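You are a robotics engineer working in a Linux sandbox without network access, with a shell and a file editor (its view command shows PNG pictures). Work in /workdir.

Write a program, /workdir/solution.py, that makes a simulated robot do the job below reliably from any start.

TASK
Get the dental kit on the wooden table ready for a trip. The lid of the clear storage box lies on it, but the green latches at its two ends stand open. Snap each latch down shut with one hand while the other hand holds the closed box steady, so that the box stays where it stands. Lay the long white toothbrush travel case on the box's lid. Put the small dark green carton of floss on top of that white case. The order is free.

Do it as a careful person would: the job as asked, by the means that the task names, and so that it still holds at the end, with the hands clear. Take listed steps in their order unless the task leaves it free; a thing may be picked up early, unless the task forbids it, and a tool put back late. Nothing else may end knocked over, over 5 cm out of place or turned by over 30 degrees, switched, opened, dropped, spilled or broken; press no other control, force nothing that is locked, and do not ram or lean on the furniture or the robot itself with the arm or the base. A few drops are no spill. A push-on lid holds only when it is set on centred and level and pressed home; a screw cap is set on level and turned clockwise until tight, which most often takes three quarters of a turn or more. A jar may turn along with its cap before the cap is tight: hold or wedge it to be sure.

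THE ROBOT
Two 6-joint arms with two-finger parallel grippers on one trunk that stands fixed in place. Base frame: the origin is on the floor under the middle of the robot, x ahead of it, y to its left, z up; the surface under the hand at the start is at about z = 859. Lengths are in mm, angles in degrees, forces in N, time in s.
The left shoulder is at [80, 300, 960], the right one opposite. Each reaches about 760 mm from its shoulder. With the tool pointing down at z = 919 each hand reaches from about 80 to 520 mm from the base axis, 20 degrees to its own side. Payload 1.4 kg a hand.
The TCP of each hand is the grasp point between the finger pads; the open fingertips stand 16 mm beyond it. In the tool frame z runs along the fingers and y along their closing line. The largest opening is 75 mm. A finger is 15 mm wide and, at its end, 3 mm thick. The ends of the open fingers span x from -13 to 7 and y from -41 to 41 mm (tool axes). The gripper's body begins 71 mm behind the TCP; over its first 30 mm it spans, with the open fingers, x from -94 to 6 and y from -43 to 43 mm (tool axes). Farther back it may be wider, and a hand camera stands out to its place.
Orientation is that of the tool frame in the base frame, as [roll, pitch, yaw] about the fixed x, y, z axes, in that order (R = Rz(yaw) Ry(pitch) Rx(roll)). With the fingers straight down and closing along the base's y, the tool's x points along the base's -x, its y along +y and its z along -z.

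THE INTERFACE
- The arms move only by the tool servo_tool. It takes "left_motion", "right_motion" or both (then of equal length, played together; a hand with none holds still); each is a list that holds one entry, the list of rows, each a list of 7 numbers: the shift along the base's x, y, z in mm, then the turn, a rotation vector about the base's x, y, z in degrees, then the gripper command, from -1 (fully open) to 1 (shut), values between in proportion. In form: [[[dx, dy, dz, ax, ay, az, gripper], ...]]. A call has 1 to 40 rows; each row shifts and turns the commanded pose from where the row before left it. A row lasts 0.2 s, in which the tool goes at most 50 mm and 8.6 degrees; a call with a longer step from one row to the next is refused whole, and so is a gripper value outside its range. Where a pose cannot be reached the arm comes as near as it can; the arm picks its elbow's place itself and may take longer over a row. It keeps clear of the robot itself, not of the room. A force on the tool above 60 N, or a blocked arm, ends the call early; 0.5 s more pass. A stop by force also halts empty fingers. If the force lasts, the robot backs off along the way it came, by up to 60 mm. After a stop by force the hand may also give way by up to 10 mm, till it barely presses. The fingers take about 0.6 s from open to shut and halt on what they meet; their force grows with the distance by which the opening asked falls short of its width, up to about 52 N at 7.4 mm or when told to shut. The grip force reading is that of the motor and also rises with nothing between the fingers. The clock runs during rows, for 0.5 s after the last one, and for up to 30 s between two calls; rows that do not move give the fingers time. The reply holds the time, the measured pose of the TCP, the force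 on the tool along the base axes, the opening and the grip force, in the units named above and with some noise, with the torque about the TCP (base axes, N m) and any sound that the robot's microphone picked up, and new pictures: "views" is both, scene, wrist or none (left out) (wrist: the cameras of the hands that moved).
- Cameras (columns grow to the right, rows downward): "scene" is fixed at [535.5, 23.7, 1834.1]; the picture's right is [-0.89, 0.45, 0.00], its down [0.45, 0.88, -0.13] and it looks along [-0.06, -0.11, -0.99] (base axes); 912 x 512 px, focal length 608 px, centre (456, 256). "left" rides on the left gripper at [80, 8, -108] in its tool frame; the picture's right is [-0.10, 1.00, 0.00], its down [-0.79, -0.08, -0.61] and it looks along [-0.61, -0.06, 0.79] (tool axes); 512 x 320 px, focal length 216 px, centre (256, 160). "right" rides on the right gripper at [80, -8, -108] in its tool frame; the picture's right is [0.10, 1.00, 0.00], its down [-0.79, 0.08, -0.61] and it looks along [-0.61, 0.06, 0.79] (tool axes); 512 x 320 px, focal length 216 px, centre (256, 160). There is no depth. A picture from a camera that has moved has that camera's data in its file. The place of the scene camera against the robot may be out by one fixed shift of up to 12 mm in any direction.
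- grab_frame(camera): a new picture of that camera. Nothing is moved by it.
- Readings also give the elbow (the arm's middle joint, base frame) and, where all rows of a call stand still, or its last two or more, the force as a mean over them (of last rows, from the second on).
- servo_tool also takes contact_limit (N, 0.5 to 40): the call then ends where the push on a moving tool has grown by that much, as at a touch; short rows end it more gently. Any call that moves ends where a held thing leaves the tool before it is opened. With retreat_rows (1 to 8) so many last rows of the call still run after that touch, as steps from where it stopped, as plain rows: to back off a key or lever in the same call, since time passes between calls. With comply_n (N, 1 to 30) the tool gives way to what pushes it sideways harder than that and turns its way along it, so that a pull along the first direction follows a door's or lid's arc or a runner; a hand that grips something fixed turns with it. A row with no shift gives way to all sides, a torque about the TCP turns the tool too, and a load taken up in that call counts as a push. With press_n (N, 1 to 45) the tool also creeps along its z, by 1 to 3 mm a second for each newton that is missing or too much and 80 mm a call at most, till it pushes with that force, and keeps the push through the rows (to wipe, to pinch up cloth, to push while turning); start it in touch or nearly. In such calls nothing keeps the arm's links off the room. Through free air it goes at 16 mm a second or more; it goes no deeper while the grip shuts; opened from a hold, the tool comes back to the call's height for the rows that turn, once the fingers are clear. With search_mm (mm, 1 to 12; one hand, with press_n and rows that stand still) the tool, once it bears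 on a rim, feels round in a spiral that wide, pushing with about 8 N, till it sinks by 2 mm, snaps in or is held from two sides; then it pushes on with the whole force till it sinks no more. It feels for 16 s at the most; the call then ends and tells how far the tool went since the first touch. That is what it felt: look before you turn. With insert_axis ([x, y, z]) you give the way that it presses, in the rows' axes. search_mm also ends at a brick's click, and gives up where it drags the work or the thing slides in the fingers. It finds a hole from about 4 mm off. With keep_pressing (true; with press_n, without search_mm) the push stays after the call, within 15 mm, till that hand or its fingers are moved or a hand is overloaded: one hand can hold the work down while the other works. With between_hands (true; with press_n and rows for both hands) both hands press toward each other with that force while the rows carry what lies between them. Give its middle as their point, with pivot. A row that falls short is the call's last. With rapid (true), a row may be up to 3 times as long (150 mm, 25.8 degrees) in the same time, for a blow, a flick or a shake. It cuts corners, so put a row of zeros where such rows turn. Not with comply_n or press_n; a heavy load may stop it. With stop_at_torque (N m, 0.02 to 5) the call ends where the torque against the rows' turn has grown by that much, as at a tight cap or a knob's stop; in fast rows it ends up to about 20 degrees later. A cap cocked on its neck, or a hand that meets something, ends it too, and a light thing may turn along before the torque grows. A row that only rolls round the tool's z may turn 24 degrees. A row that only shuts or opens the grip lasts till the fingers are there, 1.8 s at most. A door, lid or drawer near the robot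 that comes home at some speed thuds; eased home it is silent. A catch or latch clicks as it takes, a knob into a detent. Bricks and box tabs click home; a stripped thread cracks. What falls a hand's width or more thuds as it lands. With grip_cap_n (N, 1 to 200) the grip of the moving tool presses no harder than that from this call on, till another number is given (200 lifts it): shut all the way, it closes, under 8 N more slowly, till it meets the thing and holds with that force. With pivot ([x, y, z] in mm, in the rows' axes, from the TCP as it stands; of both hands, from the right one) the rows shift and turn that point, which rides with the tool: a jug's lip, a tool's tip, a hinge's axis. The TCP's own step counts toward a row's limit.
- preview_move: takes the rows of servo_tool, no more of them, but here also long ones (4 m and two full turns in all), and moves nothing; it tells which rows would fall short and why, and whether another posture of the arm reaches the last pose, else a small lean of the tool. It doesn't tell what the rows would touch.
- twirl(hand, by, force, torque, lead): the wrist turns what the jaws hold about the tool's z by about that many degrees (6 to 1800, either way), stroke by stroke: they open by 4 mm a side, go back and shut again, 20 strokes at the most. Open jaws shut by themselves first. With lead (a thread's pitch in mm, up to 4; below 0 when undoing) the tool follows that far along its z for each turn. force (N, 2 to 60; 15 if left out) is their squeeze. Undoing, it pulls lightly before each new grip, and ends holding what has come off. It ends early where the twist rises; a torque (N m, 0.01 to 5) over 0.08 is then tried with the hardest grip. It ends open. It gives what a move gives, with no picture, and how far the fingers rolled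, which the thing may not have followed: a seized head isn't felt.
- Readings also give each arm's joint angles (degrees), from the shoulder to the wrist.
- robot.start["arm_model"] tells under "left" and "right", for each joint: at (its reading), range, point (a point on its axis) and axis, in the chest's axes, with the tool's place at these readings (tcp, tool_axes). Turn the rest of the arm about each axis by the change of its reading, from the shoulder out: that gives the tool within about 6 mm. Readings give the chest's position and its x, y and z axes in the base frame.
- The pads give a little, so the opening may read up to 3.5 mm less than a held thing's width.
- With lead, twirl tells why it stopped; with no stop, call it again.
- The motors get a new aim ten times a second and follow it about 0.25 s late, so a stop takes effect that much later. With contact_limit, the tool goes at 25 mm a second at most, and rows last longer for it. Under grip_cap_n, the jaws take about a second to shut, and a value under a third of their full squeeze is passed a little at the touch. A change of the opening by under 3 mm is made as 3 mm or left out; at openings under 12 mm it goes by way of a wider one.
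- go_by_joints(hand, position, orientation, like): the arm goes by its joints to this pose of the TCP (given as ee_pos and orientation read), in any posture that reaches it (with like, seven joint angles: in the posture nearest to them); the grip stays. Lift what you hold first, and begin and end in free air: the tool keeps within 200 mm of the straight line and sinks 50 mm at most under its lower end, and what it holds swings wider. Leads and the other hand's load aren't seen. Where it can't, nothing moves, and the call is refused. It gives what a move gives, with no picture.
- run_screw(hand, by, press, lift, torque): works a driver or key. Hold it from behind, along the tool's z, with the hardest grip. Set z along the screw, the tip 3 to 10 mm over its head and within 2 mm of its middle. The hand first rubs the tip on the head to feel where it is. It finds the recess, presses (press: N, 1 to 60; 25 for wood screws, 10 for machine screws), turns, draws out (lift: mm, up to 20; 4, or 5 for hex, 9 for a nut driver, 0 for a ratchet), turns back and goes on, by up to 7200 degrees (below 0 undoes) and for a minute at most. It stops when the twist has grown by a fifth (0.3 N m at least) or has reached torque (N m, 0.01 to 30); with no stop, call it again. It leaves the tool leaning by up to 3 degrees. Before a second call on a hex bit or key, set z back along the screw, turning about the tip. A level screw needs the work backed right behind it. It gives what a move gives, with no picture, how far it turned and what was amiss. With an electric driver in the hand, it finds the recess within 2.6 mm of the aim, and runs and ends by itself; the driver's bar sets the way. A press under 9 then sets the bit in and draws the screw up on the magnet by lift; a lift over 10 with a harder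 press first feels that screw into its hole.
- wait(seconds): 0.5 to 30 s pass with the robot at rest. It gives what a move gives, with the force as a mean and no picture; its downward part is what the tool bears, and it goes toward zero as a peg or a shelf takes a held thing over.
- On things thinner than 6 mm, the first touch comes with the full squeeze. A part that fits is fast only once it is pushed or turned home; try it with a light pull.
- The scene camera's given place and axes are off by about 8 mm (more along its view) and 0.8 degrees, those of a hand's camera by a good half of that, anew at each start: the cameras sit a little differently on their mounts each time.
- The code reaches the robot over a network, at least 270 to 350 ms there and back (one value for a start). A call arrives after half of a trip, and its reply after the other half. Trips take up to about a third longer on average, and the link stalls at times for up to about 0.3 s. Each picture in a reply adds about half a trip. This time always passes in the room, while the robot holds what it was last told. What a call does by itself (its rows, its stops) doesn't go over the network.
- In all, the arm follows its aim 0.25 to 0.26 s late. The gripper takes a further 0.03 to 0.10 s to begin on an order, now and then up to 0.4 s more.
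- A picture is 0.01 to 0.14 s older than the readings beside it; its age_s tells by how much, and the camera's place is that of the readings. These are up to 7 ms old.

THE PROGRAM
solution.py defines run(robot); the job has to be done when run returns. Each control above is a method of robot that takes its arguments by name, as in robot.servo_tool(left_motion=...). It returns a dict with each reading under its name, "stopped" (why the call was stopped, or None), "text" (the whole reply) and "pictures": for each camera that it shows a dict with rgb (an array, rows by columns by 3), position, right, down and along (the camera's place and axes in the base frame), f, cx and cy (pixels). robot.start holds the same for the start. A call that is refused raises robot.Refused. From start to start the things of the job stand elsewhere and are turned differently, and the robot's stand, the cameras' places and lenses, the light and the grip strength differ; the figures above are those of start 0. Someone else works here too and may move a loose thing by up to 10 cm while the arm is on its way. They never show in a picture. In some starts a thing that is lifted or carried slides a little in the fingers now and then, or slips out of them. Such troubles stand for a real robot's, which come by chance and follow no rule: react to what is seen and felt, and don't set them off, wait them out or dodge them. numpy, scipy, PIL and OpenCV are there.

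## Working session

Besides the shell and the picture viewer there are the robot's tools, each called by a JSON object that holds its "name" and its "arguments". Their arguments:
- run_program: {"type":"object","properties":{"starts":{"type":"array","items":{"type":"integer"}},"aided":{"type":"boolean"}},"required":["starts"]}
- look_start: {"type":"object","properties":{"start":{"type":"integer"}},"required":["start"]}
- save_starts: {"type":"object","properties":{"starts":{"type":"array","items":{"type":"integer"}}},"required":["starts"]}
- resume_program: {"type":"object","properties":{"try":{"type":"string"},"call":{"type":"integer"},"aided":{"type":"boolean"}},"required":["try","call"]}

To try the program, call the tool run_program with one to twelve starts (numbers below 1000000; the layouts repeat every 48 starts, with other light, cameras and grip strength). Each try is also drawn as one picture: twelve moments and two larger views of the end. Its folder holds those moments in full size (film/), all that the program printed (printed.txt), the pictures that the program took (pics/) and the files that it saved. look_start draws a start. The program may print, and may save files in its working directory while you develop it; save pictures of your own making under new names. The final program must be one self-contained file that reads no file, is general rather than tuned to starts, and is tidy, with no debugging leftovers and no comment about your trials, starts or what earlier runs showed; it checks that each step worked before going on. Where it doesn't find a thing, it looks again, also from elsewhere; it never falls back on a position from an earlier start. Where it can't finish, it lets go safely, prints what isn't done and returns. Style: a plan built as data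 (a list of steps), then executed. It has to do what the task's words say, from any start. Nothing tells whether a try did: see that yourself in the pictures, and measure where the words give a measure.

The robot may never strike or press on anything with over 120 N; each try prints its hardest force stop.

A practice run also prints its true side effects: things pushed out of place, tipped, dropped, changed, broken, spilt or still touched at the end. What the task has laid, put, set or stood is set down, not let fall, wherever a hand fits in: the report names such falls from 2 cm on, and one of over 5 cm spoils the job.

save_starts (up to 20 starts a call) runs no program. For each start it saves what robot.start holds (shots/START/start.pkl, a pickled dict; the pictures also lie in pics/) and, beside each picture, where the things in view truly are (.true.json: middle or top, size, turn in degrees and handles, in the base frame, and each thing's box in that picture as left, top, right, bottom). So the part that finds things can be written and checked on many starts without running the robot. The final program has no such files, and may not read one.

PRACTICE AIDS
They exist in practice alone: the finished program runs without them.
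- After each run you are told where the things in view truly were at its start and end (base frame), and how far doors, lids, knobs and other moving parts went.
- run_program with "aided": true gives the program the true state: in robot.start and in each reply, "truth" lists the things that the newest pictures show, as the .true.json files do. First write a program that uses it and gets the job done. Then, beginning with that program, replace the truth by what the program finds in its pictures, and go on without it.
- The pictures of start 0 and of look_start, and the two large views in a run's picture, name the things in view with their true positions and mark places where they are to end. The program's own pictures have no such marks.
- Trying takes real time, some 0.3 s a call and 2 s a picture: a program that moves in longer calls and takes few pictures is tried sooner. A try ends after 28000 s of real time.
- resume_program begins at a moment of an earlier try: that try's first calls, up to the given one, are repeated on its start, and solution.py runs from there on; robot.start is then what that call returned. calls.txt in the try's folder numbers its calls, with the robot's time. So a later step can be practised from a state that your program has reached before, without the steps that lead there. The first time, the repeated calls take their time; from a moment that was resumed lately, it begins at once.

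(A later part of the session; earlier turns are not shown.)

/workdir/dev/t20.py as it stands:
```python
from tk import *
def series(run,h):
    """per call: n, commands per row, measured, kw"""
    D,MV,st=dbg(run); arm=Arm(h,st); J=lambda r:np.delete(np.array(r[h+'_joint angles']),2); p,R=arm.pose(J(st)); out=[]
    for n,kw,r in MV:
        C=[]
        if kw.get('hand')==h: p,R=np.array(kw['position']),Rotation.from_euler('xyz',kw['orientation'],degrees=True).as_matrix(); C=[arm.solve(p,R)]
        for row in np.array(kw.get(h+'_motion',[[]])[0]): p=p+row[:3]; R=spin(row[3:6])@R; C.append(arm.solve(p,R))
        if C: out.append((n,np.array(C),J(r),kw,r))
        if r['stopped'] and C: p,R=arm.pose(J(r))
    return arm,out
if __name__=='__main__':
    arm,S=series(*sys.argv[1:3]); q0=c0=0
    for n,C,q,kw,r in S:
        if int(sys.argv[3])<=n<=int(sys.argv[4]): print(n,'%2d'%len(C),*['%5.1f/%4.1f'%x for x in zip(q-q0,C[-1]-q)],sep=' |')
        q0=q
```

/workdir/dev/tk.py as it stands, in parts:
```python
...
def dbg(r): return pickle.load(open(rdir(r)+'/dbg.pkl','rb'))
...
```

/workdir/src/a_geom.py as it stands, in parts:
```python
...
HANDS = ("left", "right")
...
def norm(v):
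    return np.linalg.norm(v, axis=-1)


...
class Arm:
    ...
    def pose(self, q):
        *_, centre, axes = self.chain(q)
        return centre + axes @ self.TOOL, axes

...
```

```bash
cd /workdir/dev && cat > t26.py <<'E'
from t20 import *
R=[]
for d in sorted(glob.glob('/workdir/runs/0*/dbg.pkl')):
    run=os.path.dirname(d)
    if not '008'<=run[14:17]<='013': continue
    for h in HANDS:
        try: arm,S=series(run,h)
        except Exception as e: continue
        for (_,_,q0,_,_),(n,C,q,kw,r) in zip(S,S[1:]):
                k=abs(C-q0).max(1).argmax(); dq=C[-1]-q; (p,A),(p2,B)=arm.pose(q),arm.pose(C[-1]); ang=np.degrees(norm(Rotation.from_matrix(B@A.T).as_rotvec()))
                st=r['stopped'] if r['stopped'] and h in r['stopped'] else ''
                if abs(dq).max()>25 or ang>36 or st: R.append((abs(dq).max(),'%s%s#%d %s %.0fmm %.0f° %s%s'%(run[14:].replace('_start',':'),h[0],n,dq.round().astype(int),norm(p2-p),ang,'click ' if 'click' in r['text'] else '',('%s/%d'%(st[:st.index(';')].replace('stopped ','STOP ').replace('the arm was blocked','').replace(' (%s hand):'%h,''),len(C))) if st else '')))
for a,b in sorted(R): print('%.1f'%a,' '.join(b.split()))
E
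python3 t26.py
```

```text
18.1 009:1r#33 [ 6 12 7 18 -6 -3] 220mm 38°
21.4 009:9r#30 [ 3 9 6 21 -11 2] 193mm 39°
21.6 009:26r#52 [ 2 7 10 22 10 -6] 193mm 38° STOP in row 5 /5
22.1 009:1r#34 [ 6 14 7 22 -9 -4] 257mm 45° click STOP in row 4 (hand on something outside)/4
23.6 009:26r#30 [ 1 9 7 24 6 -5] 195mm 38°
25.0 009:9r#91 [ 4 2 -12 25 -13 -8] 69mm 20°
25.4 009:26l#89 [ 6 18 -18 -25 -9 20] 77mm 17°
25.4 009:26l#90 [ 6 18 -18 -25 -9 20] 77mm 17°
25.4 009:1r#85 [ -3 14 -25 18 -9 -4] 15mm 9°
25.5 009:1r#90 [ 4 12 -23 15 -26 -7] 114mm 30°
25.7 009:1l#34 [ 9 1 0 -3 -26 -2] 151mm 30° click
26.4 009:9r#62 [ 1 12 -26 18 2 2] 19mm 5°
26.4 009:9r#63 [ 1 12 -26 18 2 2] 19mm 5°
26.7 009:9r#66 [ 1 8 -7 27 2 4] 123mm 29°
26.7 009:9r#92 [ 5 3 -12 27 -16 -8] 86mm 24°
27.6 009:9r#31 [ 4 11 7 28 -15 3] 232mm 48° STOP in row 5 (hand on something outside)/5
27.8 009:26r#67 [ 0 7 -5 28 4 0] 137mm 31°
28.2 009:1r#91 [ 5 13 -23 15 -28 -8] 132mm 33°
28.3 009:9r#93 [ 6 3 -12 28 -18 -9] 102mm 27°
28.3 009:1r#45 [ 0 12 -28 20 1 0] 18mm 4°
28.3 009:1r#46 [ 0 12 -28 20 2 0] 18mm 4°
28.6 009:26l#82 [ 6 -1 15 -29 -10 9] 72mm 17°
28.7 009:9r#141 [ 1 14 -29 20 2 -1] 18mm 6°
28.7 009:9r#142 [ 1 14 -29 20 2 -1] 18mm 6°
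29.1 009:9r#87 [ 0 12 -29 25 -1 -6] 12mm 6°
29.1 009:9r#88 [ 0 12 -29 25 -1 -6] 12mm 6°
29.4 009:9r#96 [ 0 10 -29 25 -2 -6] 33mm 4°
29.5 009:1r#49 [ 0 8 -6 30 -2 2] 136mm 31°
29.9 009:9r#99 [ 0 11 -30 25 -1 -6] 30mm 5°
30.0 009:9r#94 [ 7 3 -12 30 -21 -10] 118mm 31° click
30.4 009:1r#67 [ -1 -13 30 -24 3 -2] 15mm 7°
30.4 009:1r#92 [ 6 13 -23 15 -30 -8] 149mm 36° click
30.9 009:9r#50 [ 0 10 -3 31 -11 -6] 177mm 41°
31.1 009:9r#80 [ 0 13 -31 25 -2 -6] 20mm 5°
31.1 009:9r#81 [ 0 13 -31 25 -2 -6] 20mm 5°
31.1 009:1r#68 [ -1 -14 31 -25 3 -2] 16mm 8°
31.5 009:26r#31 [ 2 11 7 31 7 -6] 233mm 47° click STOP in row 5 /5
33.1 009:1r#53 [ 2 10 -5 33 -7 2] 183mm 39°
34.0 009:9r#70 [ 2 11 -4 34 -4 4] 185mm 41°
34.2 009:9r#153 [ 0 16 -34 22 2 -2] 21mm 5°
34.2 009:9r#154 [ 0 16 -34 22 2 -2] 21mm 5°
34.2 009:9r#155 [ 0 16 -34 22 2 -2] 21mm 5°
35.1 009:26l#104 [ 6 22 -35 13 -11 -4] 72mm 17°
35.6 009:9r#156 [ 1 17 -36 24 1 -2] 18mm 6°
35.6 009:9r#157 [ 1 17 -36 24 1 -2] 20mm 6°
37.0 009:9r#51 [ 0 12 -3 37 -14 -8] 217mm 50° STOP in row 6 /6
39.2 009:1r#54 [ 3 12 -5 39 -11 3] 223mm 47° STOP in row 5 /5
40.8 009:9r#71 [ 3 12 -4 41 -7 5] 226mm 50° STOP in row 6 /6
43.1 009:26r#71 [ 0 11 -3 43 2 3] 234mm 52° STOP in row 15 /15
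43.4 009:26l#100 [ 5 27 -43 20 -11 -6] 84mm 17°
43.4 009:26l#101 [ 5 27 -43 20 -11 -6] 84mm 17°
44.0 009:26l#103 [ 5 27 -44 21 -11 -6] 82mm 17°
44.7 009:1r#83 [ -3 23 -45 27 -9 -5] 9mm 9°
44.7 009:1r#84 [ -3 23 -45 27 -9 -5] 9mm 9°
45.3 009:26l#93 [ 6 19 -16 -45 -7 36] 72mm 17°
45.8 009:1r#94 [ -3 23 -46 28 -9 -5] 14mm 9°
45.8 009:1r#97 [ -3 23 -46 27 -9 -5] 14mm 9°
46.5 009:1r#76 [ -4 24 -46 27 -9 -4] 11mm 9°
46.5 009:1r#77 [ -4 24 -46 27 -9 -4] 11mm 9°
86.0 009:26r#102 [ 50 76 -70 4 0 86] 436mm 45°
86.0 009:26r#103 [ 50 76 -70 4 0 86] 436mm 45°
88.7 009:26r#105 [ 57 74 -63 -3 7 89] 436mm 44°
90.2 009:26r#128 [ 53 69 -87 23 -8 90] 436mm 45°
91.6 009:26r#162 [ 53 71 -92 26 -7 91] 436mm 45°
91.6 009:26r#167 [ 53 71 -92 26 -7 91] 436mm 45°
91.6 009:26r#170 [ 53 71 -92 26 -7 91] 436mm 45°
91.6 009:26r#173 [ 53 71 -92 26 -7 91] 436mm 45°
91.7 009:26r#137 [ 53 71 -92 26 -7 91] 436mm 45°
91.8 009:26r#149 [ 53 71 -92 26 -7 91] 437mm 45°
95.3 009:26r#107 [ 52 72 -95 29 -8 90] 433mm 44°
95.3 009:26r#109 [ 52 72 -95 29 -8 90] 433mm 44°
300.9 009:26r#110 [ 28 -1 -290 301 1 59] 371mm 45°
300.9 009:26r#111 [ 28 -1 -290 301 1 59] 371mm 45°
327.3 009:26r#112 [ 25 -1 -315 327 0 57] 296mm 45°
327.3 009:26r#113 [ 25 -1 -315 327 0 57] 296mm 45°
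334.6 009:26r#117 [ 24 3 -327 335 0 55] 260mm 43°
342.2 009:26r#114 [ 23 4 -333 342 -1 55] 248mm 45°
342.2 009:26r#115 [ 23 4 -333 342 -1 55] 248mm 45°
342.3 009:26r#116 [ 23 4 -333 342 -1 55] 248mm 45°
437.6 009:26r#126 [ 8 56 -438 390 -15 46] 198mm 44°
437.6 009:26r#127 [ 8 56 -438 390 -15 46] 198mm 44°
451.6 009:26r#124 [ 8 60 -452 401 -14 46] 184mm 44°
451.6 009:26r#125 [ 8 60 -452 401 -14 46] 183mm 44°
454.6 009:26r#122 [ 8 61 -455 401 -14 46] 183mm 44°
454.6 009:26r#123 [ 8 61 -455 401 -14 46] 183mm 44°
455.6 009:26r#121 [ 8 62 -456 403 -14 46] 182mm 44°
460.9 009:26r#118 [ 8 66 -461 405 -14 46] 187mm 45°
460.9 009:26r#119 [ 8 66 -461 405 -14 46] 187mm 45°
```

```bash
cd /workdir && ls && ls dev src && cat src/a_geom.py
```

```text
__pycache__
dev
pics
runs
shots
solution.py
src
start0
dev:
a1.py
a2.py
a3.py
a4.py
col.py
col2.py
e1.py
e2.py
e3.py
e4.py
ed.py
fits.pkl
fits2.pkl
geo.py
hook.py
lib0.py
m0.png
m1.png
m2.png
m3.png
m4.png
mk.sh
mock.py
mont.py
rep.py
show.py
summ.py
summ2.py
t1.py
t10.py
t11.py
t12.py
t13.py
t14.py
t15.py
t16.py
t17.py
t18.py
t19.py
t2.py
t20.py
t21.py
t22.py
t23.py
t24.py
t25.py
t26.py
t3.py
t4.py
t5.py
t6.py
t7.py
t8.py
t9.py
tips.py
tk.py
vis0.py
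z.png

src:
a_geom.py
b_vision.py
c_motion.py
d_job.py
"""Get the dental kit ready: shut both latches, lay the case on the lid, put the floss on the case.

One Kalman filter holds the places and sizes of the things together with the errors of the cameras
and the joints; it is fed by the outlines seen in the pictures. Hand poses are chosen by a search
over reach and clearance. Forces are made by commanding the soft joints beyond where they stand.
Units: mm, degrees, N.
"""
from contextlib import suppress
from dataclasses import dataclass, field
from itertools import product, takewhile

import cv2
import numpy as np
from scipy.spatial.distance import cdist
from scipy.spatial.transform import Rotation

PLAN = [
    dict(step="survey", goal="find the things"),
    dict(step="shut_latch", goal="snap the first latch shut", args=("latch A",)),
    dict(step="shut_latch", goal="snap the second latch shut", args=("latch B",)),
    dict(step="put", goal="lay the toothbrush case on the lid", args=("case", "box")),
    dict(step="put", goal="put the floss on the case", args=("floss", "case")),
    dict(step="withdraw", goal="take the hands clear and check the result"),
]
ATTEMPTS, PASSES = 3, 2                               # of a step in a row, and through the plan

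X, Y, Z = np.eye(3)
DOWN = np.diag([-1.0, 1.0, -1.0])
HANDS = ("left", "right")
OTHER = dict(left="right", right="left")

# First guesses (width, length, height), which the pictures then correct.
SIZES = dict(box=(160, 262, 81), lozenges=(24, 49.5, 41.5), floss=(29, 44, 19.3),
             case=(50.5, 194, 33), tester=(62, 89, 22))
TABLE_HEIGHT = 859
RAISED = dict(case=("box",), floss=("box", "case"))   # what a thing may lie on, besides the table
LEEWAY = dict(box=(38, 30, 200), case=(0, 55, 200))   # for what is set on a thing: across, along, turn
GRIP_FORCE = dict(case=16, floss=9)
PUSHES = (22, 30, 38, 44)                             # on a latch, one after the other till it clicks
PUSH_DEPTHS = (18, 24)                                # below its hinge, for a level and for an upright finger
LATCH_END = {"latch A": 1, "latch B": -1}
HINGE_INSET = (3.4, 4.0)                              # from the lid's end and from its top
LATCH_PLATE = ((-38.7, -2.5, 5), (38.7, 26.5, 8.5))   # of an open latch, from its hinge's middle

# Sections of a finger in the tool frame: z, back x, front x, thickness.
FINGER = np.array([(16, -4.8, 5.9, 2), (8, -9.9, 5.6, 3.8), (0, -16.3, 5.3, 5.6), (-8, -22.1, 5, 7),
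                   (-17, -28.4, 4.8, 10.2), (-26, -34.9, 4.7, 14.2), (-36, -43, 4.6, 18.5),
                   (-46, -60, 4.5, 22.8), (-58, -90, 5, 24)])
PARKED = np.array([-27, -15, 106, 72, 90, 0.0])       # joint angles of an arm that is out of the way
LOOKOUTS = [(500, 220), (520, -220), (650, 150), (680, -150), (420, 60), (420, -60), (520, 380), (520, -400)]
STIFFNESS = np.array([80, 80, 80, 10, 10, 10])        # of the joints, N m per radian
WIDEST_LEAD = (265, 54)                               # of a command before its hand, or the arm counts as blocked


class Trouble(Exception):
    """A step has not worked."""


# ---------------------------------------------------------------- geometry

def norm(v):
    return np.linalg.norm(v, axis=-1)


def unit(v):
    return v / (norm(v)[..., None] + 1e-9)


def over(value, limit=0):
    return np.maximum(value - limit, 0)


def ramp(value, zero, one):
    return np.clip((value - zero) / (one - zero), 0, 1)


def rot(axis, degrees):
    """Rotation matrices about one unit axis."""
    angle, cross = np.radians(degrees)[..., None, None], np.cross(np.eye(3), axis)
    return np.eye(3) + np.sin(angle) * cross + (1 - np.cos(angle)) * (cross @ cross)


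def spin(vector):
    """Rotation matrices of rotation vectors."""
    return Rotation.from_rotvec(np.radians(vector)).as_matrix()


def heading(v):
    return np.degrees(np.arctan2(v[..., 1], v[..., 0]))


def apply(axes, v):
    return (axes @ v[..., None])[..., 0]


def placed(points, origin, axes):
    """Points given in a frame, in that frame's parent."""
    return origin[..., None, :] + points @ np.swapaxes(axes, -1, -2)


def corners(low, high):
    return np.array([[x, y, z] for x in (low[0], high[0]) for y in (low[1], high[1])
                     for z in (low[2], high[2])], float)


def rounded_bar():
    """The toothbrush case at unit size: a rounded section and chamfered ends."""
    angle = np.radians(np.arange(7.5, 360, 15))
    x, z = (np.sign(v) * abs(v) ** (2 / 3.5) for v in (np.cos(angle), np.sin(angle)))
    return np.concatenate([np.c_[x * width, np.full(len(x), end * length), 0.5 + z * height] for end in (1, -1)
                           for width, length, height in ((0.5, 0.487, 0.5), (0.45, 0.5, 0.42))])


BRICK = corners((-0.5, -0.5, 0), (0.5, 0.5, 1))
BAR = rounded_bar()


def block_distance(points, block):
    """Signed distance of points from a block, given as (middle of its foot, axes, size)."""
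    origin, axes, size = block
    beyond = abs((points - origin) @ axes - Z * size / 2) - size / 2
    return norm(over(beyond)) + np.minimum(beyond.max(-1), 0)


def fingertip(finger):
    """In the tool frame: the tip of the shut fingers (0) or of one of the open ones (1, -1)."""
    return np.array([0.5, 38.5 * finger, 14])


def hand_balls(opening):
    """Groups of balls (x, y, z, radius) in the tool frame: two fingers, body, camera."""
    z, back, front, thick = FINGER.T
    radius = thick / 2
    fingers = [np.concatenate([np.c_[x, side * (opening / 2 + radius), z - 1, radius]
                               for x in (back + radius, front - radius)]) for side in (1, -1)]
    reach = max(opening / 2 + 12, 30)
    body = [(x, y, -76, 20) for x in (-8, -44, -80) for y in (-reach, 0, reach)] + [(-44, 0, -125, 38)]
    camera = [(15, 0, -122, 18), (50, 0, -122, 18), (88, 0, -119, 29)]
    return fingers + [np.array(body, float), np.array(camera, float)]


def minimise(cost, centre, spread, count=1500, rounds=8):
    """Random search that breeds the best rows of parameters; returns the best row and its cost."""
    rng = np.random.default_rng(0)
    centre, spread = np.array(centre, float), np.array(spread, float)
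    rows = np.vstack([centre, centre + spread * rng.uniform(-1, 1, (count, len(centre)))])
    costs = cost(rows)
    for k in range(rounds):
        best = np.argsort(costs)[:max(2, count // 60 >> k)]
        new = rows[rng.choice(best, count // 4)]
        new = new + rng.normal(size=new.shape) * spread * 0.2 * 0.68 ** k
        new = np.clip(new, centre - spread, centre + spread)
        rows, costs = np.vstack([rows[best], new]), np.r_[costs[best], cost(new)]
    return rows[costs.argmin()], costs.min()


class Arm:
    """Kinematics of one arm; all methods take stacks of joint angles or poses."""
    SHOULDER, UPPER, FOREARM, DROP = 20, 264, np.array([245, 0, 60.0]), 74
    TOOL = np.array([44, 0, 166.3])

    def __init__(self, hand, start):
        model = start["arm_model"][hand]
        points = np.array(model["point"]) + start["chest position"]
        self.side = 1 if hand == "right" else -1
        self.base = np.r_[points[0, :2], points[1, 2]]
        self.low, self.high = np.delete(model["range"], 2, 0).T
        self.straight = np.degrees(np.arctan2(self.FOREARM[2], self.FOREARM[0]))
        self.low[2] = self.straight + 8

    def chain(self, q):
        """Shoulder, elbow, wrist joint, wrist centre and tool axes."""
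        swing = rot(Z, self.side * q[..., 0])
        upper, fore, wrist = (swing @ rot(Y, q[..., 1:2 + k].sum(-1) - 90 * k) for k in range(3))
        shoulder = self.base + swing @ X * self.SHOULDER
        elbow = shoulder + upper @ Z * self.UPPER
        joint = elbow + fore @ self.FOREARM
        axes = wrist @ rot(X, self.side * (90 - q[..., 4])) @ rot(Z, -self.side * q[..., 5]) @ DOWN
        return shoulder, elbow, joint, joint - wrist @ Z * self.DROP, axes

    def pose(self, q):
        *_, centre, axes = self.chain(q)
        return centre + axes @ self.TOOL, axes

    def solve(self, tcp, axes):
        """Joint angles of a pose; beyond reach the elbow's angle goes on falling below its limit."""
        centre = tcp - axes @ self.TOOL - self.base
        swing = heading(centre)
        wrist = rot(Z, -swing) @ axes @ DOWN
        pitch = np.arctan2(wrist[..., 0, 2], wrist[..., 2, 2])
        lean, roll = np.arcsin(np.clip(wrist[..., 1, 2], -1, 1)), np.arctan2(wrist[..., 1, 0], wrist[..., 1, 1])
        out = norm(centre[..., :2]) + self.DROP * np.sin(pitch) - self.SHOULDER
        up = centre[..., 2] + self.DROP * np.cos(pitch)
        upper, fore = self.UPPER, norm(self.FOREARM)
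        cosine = (out ** 2 + up ** 2 - upper ** 2 - fore ** 2) / (2 * upper * fore)
        bend = np.arccos(np.clip(cosine, -1, 1)) - 2 * over(cosine, 1)
        lift = np.arctan2(out, up) - np.arctan2(fore * np.sin(bend), upper + fore * np.cos(bend))
        lift, bend, pitch, lean, roll = np.degrees(np.broadcast_arrays(lift, bend, pitch, lean, roll))
        bend = bend + self.straight
        return np.stack([self.side * swing, lift, bend, pitch - lift - bend + 180,
                         90 + self.side * lean, -self.side * roll], -1)

    def pushing(self, q, tip, force):
        """The command under which a fingertip that is held at q pushes with this force."""
        tcp, axes = self.pose(q[..., None, :] + np.vstack([np.zeros(6), 0.01 * np.eye(6)]))
        tip = tcp + axes @ tip
        torque = (tip[..., 1:, :] - tip[..., :1, :]) @ force / np.radians(0.01) / 1000
        return q + np.degrees(torque / STIFFNESS)

    def wind_up(self, q, tip, force):
        """The share of the widest allowed lead that this push takes."""
        (tcp, axes), (aim, aim_axes) = self.pose(q), self.pose(self.pushing(q, tip, force))
        turn = np.degrees(np.arccos(np.clip(((axes * aim_axes).sum((-1, -2)) - 1) / 2, -1, 1)))
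        return np.maximum(norm(aim - tcp) / WIDEST_LEAD[0], turn / WIDEST_LEAD[1])

    def balls(self, q, hand):
        """Centres and radii of the hand's balls, followed by those along the arm."""
        shoulder, elbow, joint, centre, axes = self.chain(q)
        across = rot(Z, self.side * q[..., 0]) @ Y
        motor, arch = 64 * np.cross(across, unit(joint - centre)), 20 * np.cross(unit(joint - elbow), across)
        links = [centre, centre + motor, joint + 0.8 * motor, joint, *np.linspace(joint, elbow, 5)[1:4] + arch,
                 elbow, (elbow + shoulder) / 2]
        tool = placed(hand[:, :3], centre + axes @ self.TOOL, axes)
        return np.concatenate([tool, np.stack(links, -2)], -2), np.r_[hand[:, 3], 44, 40, 36, 46, 40, 42, 52, 55, 45]
```

```bash
cd /workdir && cat src/c_motion.py
```

```text
# ---------------------------------------------------------------- choosing poses

ROUGH_HAND = np.array([(0, 0, 4, 14), (-12, 0, -22, 28), (-22, 0, -66, 40), (-68, 36, -66, 34), (-68, -36, -66, 34),
                       (-44, 0, -122, 38), (40, 0, -122, 20), (88, 0, -119, 28)], float)
ELBOW_ROOM = np.r_[np.zeros(len(ROUGH_HAND) + 4), 10, 20, 30, 30, 20]   # which the robot keeps free of the other arm
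TRUNK = np.array([20.0, 0, 700]), np.eye(3), np.array([240.0, 900, 220])
FIRM_PUSH = 34                         # the push on a latch that poses are chosen for
TIP_HALF = np.array([5.3, 1.5, 2])     # half the size of a fingertip
PICK_BACKOFF = (90, 35, 0)      # along the fingers: the far look, the near look, the grasp


def leaning(rows):
    """Tool axes from rows of (lean about x, lean about y, roll)."""
    return spin(rows[..., :3] * [1, 1, 0]) @ rot(Z, rows[..., 2]) @ DOWN


def latch_forces(outward, push):
    """The pushing and the holding hand's forces; the holder takes most of the push and adds friction."""
    return -push * (outward + 0.12 * Z), 0.68 * push * outward - (13 + 0.7 * push) * Z


@dataclass
class Latching:
    """How the hands share the work on a latch."""
    latch: str
    pusher: str
    holder: str
    finger: int                 # 0 for both together, 1 or -1 for one of the open ones
    push: np.ndarray            # the pusher's leaning and its shift along the hinge
    hold: np.ndarray            # the holder's leaning and its place from the hinge


class Planner:
    """Chooses true joint angles that reach a goal with room to spare."""

    def __init__(self, world):
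        self.world, self.arms = world, world.arms
        self.wariness = 0       # further room between the arms

    def strain(self, hand, q, margin=8):
        """Cost of coming near the joints' limits."""
        arm, reading = self.arms[hand], q - self.world.joint_error(hand)
        left = np.minimum(reading - arm.low, arm.high - reading)
        return (0.1 * over(margin - left) ** 2 + 20 * over(-left)).sum(-1)

    def gaps(self, hand, q, balls, but=()):
        """The arm's distance from the table, from the robot's trunk and from each thing."""
        centres, radii = self.arms[hand].balls(q, balls)
        distances = [centres[..., 2] - self.world.top("table")]
        distances += [block_distance(centres, block) for block in (TRUNK, *self.world.obstacles(but).values())]
        return np.stack([(distance - radii).min(-1) for distance in distances], -1)

    def arm_gap(self, hand, q, other_q):
        own, own_radii = self.arms[hand].balls(q, ROUGH_HAND)
        other, radii = self.arms[OTHER[hand]].balls(other_q, ROUGH_HAND)
        between = cdist(own.reshape(-1, 3), other.reshape(-1, 3)) - np.resize(radii + ELBOW_ROOM, other.size // 3)
        return (between.min(-1).reshape(own.shape[:-1]) - own_radii - ELBOW_ROOM).min(-1) - self.wariness

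    def crowding(self, hand, q, balls, but=()):
        """Cost of a working pose near the table or near things; the fingertips may go nearer than the rest."""
        tips = balls[:, 2] > -20
        near, rest = self.gaps(hand, q, balls[tips], but), self.gaps(hand, q, balls[~tips], but)
        return (over(9 - near[..., 1:]) ** 2).sum(-1) + 0.5 * (over(12 - rest) ** 2).sum(-1)

    def load(self, hand, opening):
        """The balls of a hand together with points over what it holds."""
        balls = hand_balls(opening)
        for name, thing in self.world.things.items():
            if thing.support == hand:
                origin, axes, size = self.world.block(name)
                points = np.vstack([BRICK * size * [1, share, 1] for share in (0.15, 0.45, 0.75, 1)])
                balls.append(np.c_[placed(points, origin, axes), np.zeros(len(points))])
        return np.vstack(balls)

    def route(self, hand, start, goal, opening, other_q):
        """A smooth path of joint angles that keeps away from the things and from the other arm."""
        arm, balls = self.arms[hand], self.load(hand, opening)
        way = np.linspace(0, 1, 15)[:, None]
        line = start + (goal - start) * way ** 2 * (3 - 2 * way)

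        def paths(rows):
            return line + 3 * way * (1 - way) * ((1 - way) * rows[..., None, :6] + way * rows[..., None, 6:])

        def gaps(q):
            return np.concatenate([self.gaps(hand, q, balls), self.arm_gap(hand, q, other_q)[..., None]], -1)

        def cost(rows):
            q = paths(rows)
            length = norm(np.diff(arm.pose(q)[0], axis=-2)) + 2 * norm(np.diff(q, axis=-2))
            return (over(wanted - gaps(q)) ** 2).sum((-1, -2)) + self.strain(hand, q).sum(-1) + 0.5 * length.sum(-1)

        free, tcp = gaps(line), arm.pose(line)[0]
        wanted = np.minimum(32, np.minimum(*(free[k] + 0.35 * norm(tcp - tcp[k])[:, None] for k in (0, -1))))
        if (free > wanted - 3).all():
            return line
        path = paths(minimise(cost, np.zeros(12), np.tile([25, 35, 35, 35, 25, 25], 2), 240, 10)[0])
        if (gaps(path) < np.minimum(free[[0, -1]].min(0), 5) - 4).any():
            raise Trouble(f"no free way for the {hand} hand")
        return np.clip(path, arm.low, arm.high)

    def view(self, hand, points, other_q, distance, seen_from=()):
        """A pose from which the hand's camera has these points in view, away from earlier viewpoints."""
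        arm, (mount, mount_axes) = self.arms[hand], self.world.mounts[hand]

        def cost(q):
            tcp, axes = arm.pose(q)
            eye = tcp + axes @ mount
            local = (points - eye[:, None]) @ axes @ mount_axes
            across, down = np.degrees([abs(np.arctan2(local[..., 0], local[..., 2])),
                                       np.arctan2(local[..., 1], local[..., 2])])
            hidden = over(across, 42) + over(abs(down), 30) + over(np.minimum(down + 9, 34 - across + 0.4 * down))
            sight = eye - points.mean(0)
            return ((hidden ** 2).mean(-1) + ((norm(sight) - distance) / 20) ** 2 + 40 * (1 - unit(sight)[:, 2])
                    + sum(over(160 - norm(eye - earlier)) ** 2 / 300 for earlier in seen_from) + self.strain(hand, q, 12)
                    + (over(65 - self.gaps(hand, q, self.load(hand, 75))) ** 2).sum(-1)
                    + over(60 - self.arm_gap(hand, q, other_q)) ** 2 + 15 * (1 + axes[:, 2, 2]) + (q[:, 5] / 50) ** 2)

        return minimise(cost, [20, 15, 85, 30, 90, 0], [45, 50, 55, 52, 45, 100])[0]

    def latch_stroke(self, hand, latch, finger, rows, depth=20, overshoot=0):
        """Joint angles that take a fingertip from above an open latch round with it till it is down.
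        rows: leaning and shift along the hinge."""
        origin, axes = self.world.hinge(latch)
        tool = leaning(rows)[..., None, :, :]
        way = np.array([(0, 16, 30), (0, 16, 30), (0, 17, 10), (0, 16.5, -6), (0, 14, 3 - depth),
                        (0, LATCH_PLATE[1][2] - overshoot, -depth)])
        tips = origin + (way + rows[..., None, 3:] * X) @ axes.T
        tips[..., :1, :] += 22 * (Z - tool[..., 2])
        corner = fingertip(finger) - TIP_HALF * np.tanh(4 * axes[:, 1] @ tool)
        return self.arms[hand].solve(tips - apply(tool, corner), tool)

    def lid_touch(self, hand, latch, rows):
        """Joint angles that bring the shut fingertips down on the lid; rows: leaning and place from the hinge."""
        origin, axes = self.world.hinge(latch)
        tool = leaning(rows)[..., None, :, :]
        tips = origin + rows[..., None, 3:] @ axes.T[:2] + np.outer(np.array([40, 18, 0]) + HINGE_INSET[1] + 3, Z)
        return self.arms[hand].solve(tips - tool @ fingertip(0), tool)

    def touch_cost(self, hand, latch, finger, q, force):
        """Cost of strokes q that end with a fingertip, and nothing else, pushing on the box."""
        arm, balls, tip = self.arms[hand], np.vstack(hand_balls(75 * abs(finger))), fingertip(finger)
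        tcp, tool = arm.pose(q[:, -1])
        centres = placed(balls[:, :3], tcp, tool)
        origin, axes, size = self.world.block("box")
        tub, lid = (origin, axes, size - 10 * Y), (origin + (size[2] - 11) * Z, axes, np.r_[size[:2] + [10, 0], 11])
        from_box = np.minimum(block_distance(centres, tub), block_distance(centres, lid)) - balls[:, 3]
        from_latch = block_distance(centres, self.world.plate(latch, 0)) - balls[:, 3]
        higher = centres[..., 2] - (tcp + tool @ tip)[:, 2:]
        too_near = np.maximum(np.minimum(0.12 * norm(balls[:, :3] - tip) - 1, 10) - from_box,
                              np.minimum(0.2 * higher - 0.5, 10) - from_latch)
        return (self.strain(hand, q).max(-1) + 0.2 * self.strain(hand, arm.pushing(q[:, -1], tip, force), 3)
                + 100 * over(arm.wind_up(q[:, -1], tip, force), 0.7) ** 2
                + 3 * over(too_near).max(-1) ** 2 + 15 * (1 + tool[:, 2, 2])
                + self.crowding(hand, q[:, -1], balls, ("box", latch)))

    def latch_push(self, hand, latch, finger, other_q):
        """The best way for this finger to push a latch, leaving room for the other arm: cost and row."""
        force = latch_forces(self.world.hinge(latch)[1][:, 1], FIRM_PUSH)[0]

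        def cost(rows):
            q = self.latch_stroke(hand, latch, finger, rows)
            return (self.touch_cost(hand, latch, finger, q, force) + (rows[:, 3] / 12) ** 2 + 5 * abs(finger)
                    + 0.15 * over(50 - self.arm_gap(hand, q[:, ::5], other_q)).max(-1))

        return minimise(cost, np.zeros(4), [85, 85, 180, 24], 3000, 10)[::-1]

    def box_hold(self, hand, latch, line, other_q, other_aim):
        """The best way to hold the box against a push at this place along the hinge: cost and row.
        The other arm goes through other_q and is commanded as far as other_aim."""
        force = latch_forces(self.world.hinge(latch)[1][:, 1], FIRM_PUSH)[1]

        def cost(rows):
            q = self.lid_touch(hand, latch, rows)
            aim = self.arms[hand].pushing(q[:, -1], fingertip(0), force)
            return (self.touch_cost(hand, latch, 0, q, force) + 0.02 * over(20 - self.arm_gap(hand, aim, other_aim)) ** 2
                    + 0.3 * over(30 - self.arm_gap(hand, q[:, ::2], other_q)).max(-1) ** 2
                    + ((rows[:, 3] - line) / 12) ** 2 + ((rows[:, 4] + 165) / 30) ** 2)

        return minimise(cost, [0, 0, 0, 0, -155], [65, 65, 180, 50, 65], 3000)[::-1]

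    def latching(self, latch):
        """The best way to share a latch between the hands."""
        force, ways = latch_forces(self.world.hinge(latch)[1][:, 1], FIRM_PUSH)[0], []
        for pusher, holder in OTHER.items():
            unhindered = self.lid_touch(holder, latch, self.box_hold(holder, latch, 0, PARKED, PARKED)[1])[-1]
            (cost, push), finger = min(((self.latch_push(pusher, latch, finger, unhindered), finger)
                                        for finger in (0, 1, -1)), key=lambda way: way[0][0])
            stroke = self.latch_stroke(pusher, latch, finger, push)
            aim = self.arms[pusher].pushing(stroke[-1], fingertip(finger), force)
            hold_cost, hold = self.box_hold(holder, latch, push[3], stroke[[0, 2, -1]], aim)
            ways.append((cost + 0.5 * hold_cost, Latching(latch, pusher, holder, finger, push, hold)))
        return min(ways, key=lambda way: way[0])[1]

    def setting_down(self, hand, target, grip, rows, heights):
        """Joint angles that hold a thing at these heights over a target.
        grip: the thing's foot and axes in the tool frame; rows: (across, along, turn) on the target."""
        origin, axes, size = self.world.block(target)
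        tool = rot(Z, heading(axes[:, 0]) + rows[..., 2]) @ np.swapaxes(grip[1], -1, -2)
        tcp = origin + rows[..., :2] @ axes.T[:2] + size[2] * Z - apply(tool, grip[0])
        return self.arms[hand].solve(tcp[..., None, :] + np.outer(heights, Z), tool[..., None, :, :])

    def setting_cost(self, hand, name, target, grip, rows, balls):
        q = self.setting_down(hand, target, grip, rows, (30, 0))
        cost = self.strain(hand, q).max(-1) + self.crowding(hand, q[:, 1], balls[balls[:, 2] < -20], (name,))
        askew = abs((rows[:, 2] + 90) % 180 - 90)
        if target != "box":
            return cost + (askew / 25) ** 2 + (rows[:, 1] / 15) ** 2
        origin, axes, _ = self.world.block(target)
        from_other = norm((origin + rows[:, :2] @ axes.T[:2] - self.arms[OTHER[hand]].base)[:, :2])
        return (cost + (askew / 12) ** 2 + (rows[:, 0] / 10) ** 2 + (rows[:, 1] / 10) ** 2
                + (over(from_other, 540) / 20) ** 2)

    def setting(self, hand, name, target):
        """The best row for setting down what the hand holds."""
        origin, axes, size = self.world.block(name)
        balls = np.vstack(hand_balls(min(abs(axes[1]) @ size + 20, 75)))
        return minimise(lambda rows: self.setting_cost(hand, name, target, (origin, axes), rows, balls),
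                        [0, 0, 0], LEEWAY[target], 1000)[0]

    def grip(self, name, quarter, rows):
        """A thing's foot and axes in the tool frame, and the opening that goes round it.
        rows: (tilt about the closing line, roll and turn against the thing, shift along the thing)."""
        size = self.world.block(name)[2]
        tool = rot(Z, 90 * quarter + rows[..., 2]) @ rot(X, rows[..., 1]) @ rot(Y, rows[..., 0]) @ DOWN
        width = size[1 - quarter % 2]
        opening = min(width + 26, 75)
        height = 4.5 + 5.5 * abs(tool[..., 2, 0]) + over(opening / 2 * abs(tool[..., 2, 1]), 2.5)
        middle = rows[..., 3:4] * Y * (size[1] > 70) + size[2] / 2 * Z
        tip = middle + tool[..., 2] * ((height - size[2] / 2) / tool[..., 2, 2])[..., None]
        axes = np.swapaxes(tool, -1, -2)
        return (FINGER[0, 0] * Z - apply(axes, tip), axes), opening

    def taking(self, hand, name, grip):
        """Joint angles that approach a thing and end with it at this place in the tool frame."""
        origin, axes, _ = self.world.block(name)
        tool = (axes @ np.swapaxes(grip[1], -1, -2))[..., None, :, :]
        return self.arms[hand].solve(origin - apply(tool, grip[0][..., None, :] + np.outer(PICK_BACKOFF, Z)), tool)

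    def transfer(self, hand, name, target, quarter):
        """The best grasp from one side that also lets the hand set the thing on its target: cost and row."""
        def cost(rows):
            grip, opening = self.grip(name, quarter, rows)
            balls, q = np.vstack(hand_balls(opening)), self.taking(hand, name, grip)
            return (self.strain(hand, q).max(-1) + self.crowding(hand, q[:, 1:], balls, (name,)).max(-1)
                    + self.crowding(hand, q[:, 2], balls[balls[:, 2] < -70])
                    + self.setting_cost(hand, name, target, grip, rows[:, 4:], balls)
                    + ((rows[:, :4] / [18, 150 / opening, 3, 12]) ** 2).sum(-1) + opening / 5)

        row, least = minimise(cost, np.zeros(7), [55, 22, 18, 60, *LEEWAY[target]], 2400, 10)
        return least, row


# ---------------------------------------------------------------- moving

class Body:
    """Drives the arms by joint angles and keeps the newest readings."""
    FRICTION = np.array([0.17, 0.73, 0.45, 0.32, 0.3, 0.24])    # degrees by which a moving joint trails

    def __init__(self, robot):
        self.robot, self.clicks = robot, 0
        self.arms = {hand: Arm(hand, robot.start) for hand in HANDS}
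        shots = self.read(robot.start)
        self.world = World(self.arms, shots)
        for hand in HANDS:
            self.world.observe(shots[hand])
        self.command, self.adrift = dict(self.joints), set()
        self.aim = dict.fromkeys(HANDS, 75)
        self.lead = {hand: np.zeros(6) for hand in HANDS}

    def read(self, reply):
        self.joints = {hand: np.delete(np.array(reply[hand + "_joint angles"], float), 2) for hand in HANDS}
        self.openings = {hand: reply[hand + "_gripper_width"] for hand in HANDS}
        self.clicks += any(line.startswith("heard") and "click" in line for line in reply["text"].splitlines())
        return {camera: Shot(camera, picture, self.joints, self.openings)
                for camera, picture in (reply.get("pictures") or {}).items()}

    def true(self, hand):
        return self.joints[hand] + self.world.joint_error(hand)

    def place(self, hand):
        return self.arms[hand].pose(self.true(hand))[0]

    def anchor(self, hand):
        """Rows are relative, so after a stop the commanded pose has to be made known again."""
        tcp, axes = self.arms[hand].pose(self.command[hand])
        try:
            reply = self.robot.go_by_joints(hand=hand, position=tcp.tolist(), like=np.insert(self.command[hand], 2, 0).tolist(),
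                                            orientation=Rotation.from_matrix(axes).as_euler("xyz", degrees=True).tolist())
        except self.robot.Refused:
            return
        self.read(reply)
        if reply["stopped"]:
            self.command[hand] = self.joints[hand]
        else:
            self.adrift.remove(hand)

    def drive(self, commands, step=30, rest=0, and_back=False, **options):
        """Send the hands through lists of commanded joint angles, by at most step mm a row, and rest for some rows."""
        for hand in sorted(self.adrift & set(commands)):
            self.anchor(hand)
        paths = {hand: np.vstack([self.command[hand], np.clip(path, self.arms[hand].low - [0, 0, 4, 0, 0, 0] + 0.5,
                                                              self.arms[hand].high - 0.5)])
                 for hand, path in commands.items()}

        def rows(hand, q):
            tcp, axes = self.arms[hand].pose(q)
            turns = Rotation.from_matrix(axes[1:] @ np.swapaxes(axes[:-1], 1, 2)).as_rotvec()
            return np.c_[np.diff(tcp, axis=0), np.degrees(turns), np.full(len(turns), 1 - self.aim[hand] / 37.5)]

        def along(path, marks):
            return np.stack([np.interp(marks, np.arange(len(path)), column) for column in path.T], -1)

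        count = len(next(iter(paths.values())))
        marks = np.linspace(0, count - 1, 20 * count - 19)
        fine = np.array([rows(hand, along(path, marks)) for hand, path in paths.items()])
        need = np.maximum(norm(fine[..., :3]) / step, norm(fine[..., 3:6]) / min(7.5, step / 2)).max(0)
        run = np.r_[0, np.cumsum(need + 1e-9)]
        marks = np.interp(np.linspace(0, run[-1], int(run[-1]) + 2), run, marks)
        marks = np.r_[marks, [marks[-1]] * rest, marks[-2::-1] if and_back else []]
        for first in range(0, len(marks) - 1, 40):
            pieces = {hand: along(path, marks[first:first + 41]) for hand, path in paths.items()}
            reply = self.robot.servo_tool(**{hand + "_motion": [rows(hand, q).tolist()] for hand, q in pieces.items()},
                                          **options)
            shots = self.read(reply)
            if reply["stopped"] or "out of reach" in reply["text"]:
                self.command.update({hand: self.joints[hand] for hand in paths})
                self.adrift.update(paths)
                raise Trouble(f"a move ended early ({reply['stopped'] or 'out of reach'})")
            self.command.update({hand: q[-1] for hand, q in pieces.items()})
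        return shots

    def follow(self, hand, path, step=30, within=None):
        """Move through true joint angles, then correct till within so many mm."""
        arm, path = self.arms[hand], np.atleast_2d(path) - self.world.joint_error(hand)
        path += over(arm.low[2] - 2 - path[:, 2:3]) * [0, -0.5, 1, -0.5, 0, 0]      # beyond reach: as near as may be
        correction = 0
        for _ in range(3):
            commands, last = [], self.joints[hand]
            for q in path:
                moving = abs(q - last) > 0.08
                self.lead[hand] = lead = np.where(moving, np.sign(q - last) * self.FRICTION, self.lead[hand])
                commands += ([] if commands else [last + lead]) + [q + lead + correction]
                last = np.where(moving, q, last)
            self.drive({hand: commands}, step, rest=1)
            if within is None or norm(arm.pose(path[-1])[0] - arm.pose(self.joints[hand])[0]) < within:
                return
            path, correction = path[-1:], correction + 0.5 * (path[-1] - self.joints[hand])

    def press(self, pushes, step, **options):
        """Let fingertips push on what they touch. pushes: by hand, the joint angles at the touch, the tip and the force."""
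        commands = {}
        for hand, (q, tip, force) in pushes.items():
            arm = self.arms[hand]
            commands[hand] = [arm.pushing(q, tip, force / max(1, arm.wind_up(q, tip, force), norm(force) / max(PUSHES)))]
        self.drive(commands, step, **options)

    def fingers(self, hand, opening, force=200):
        self.aim[hand] = min(opening, 75)
        self.drive({hand: [self.command[hand]]}, rest=3, grip_cap_n=force)

    def shoot(self, camera):
        hand = camera if camera in HANDS else HANDS[0]
        return self.drive({hand: [self.command[hand]]}, views="wrist" if camera in HANDS else "scene")[camera]
```

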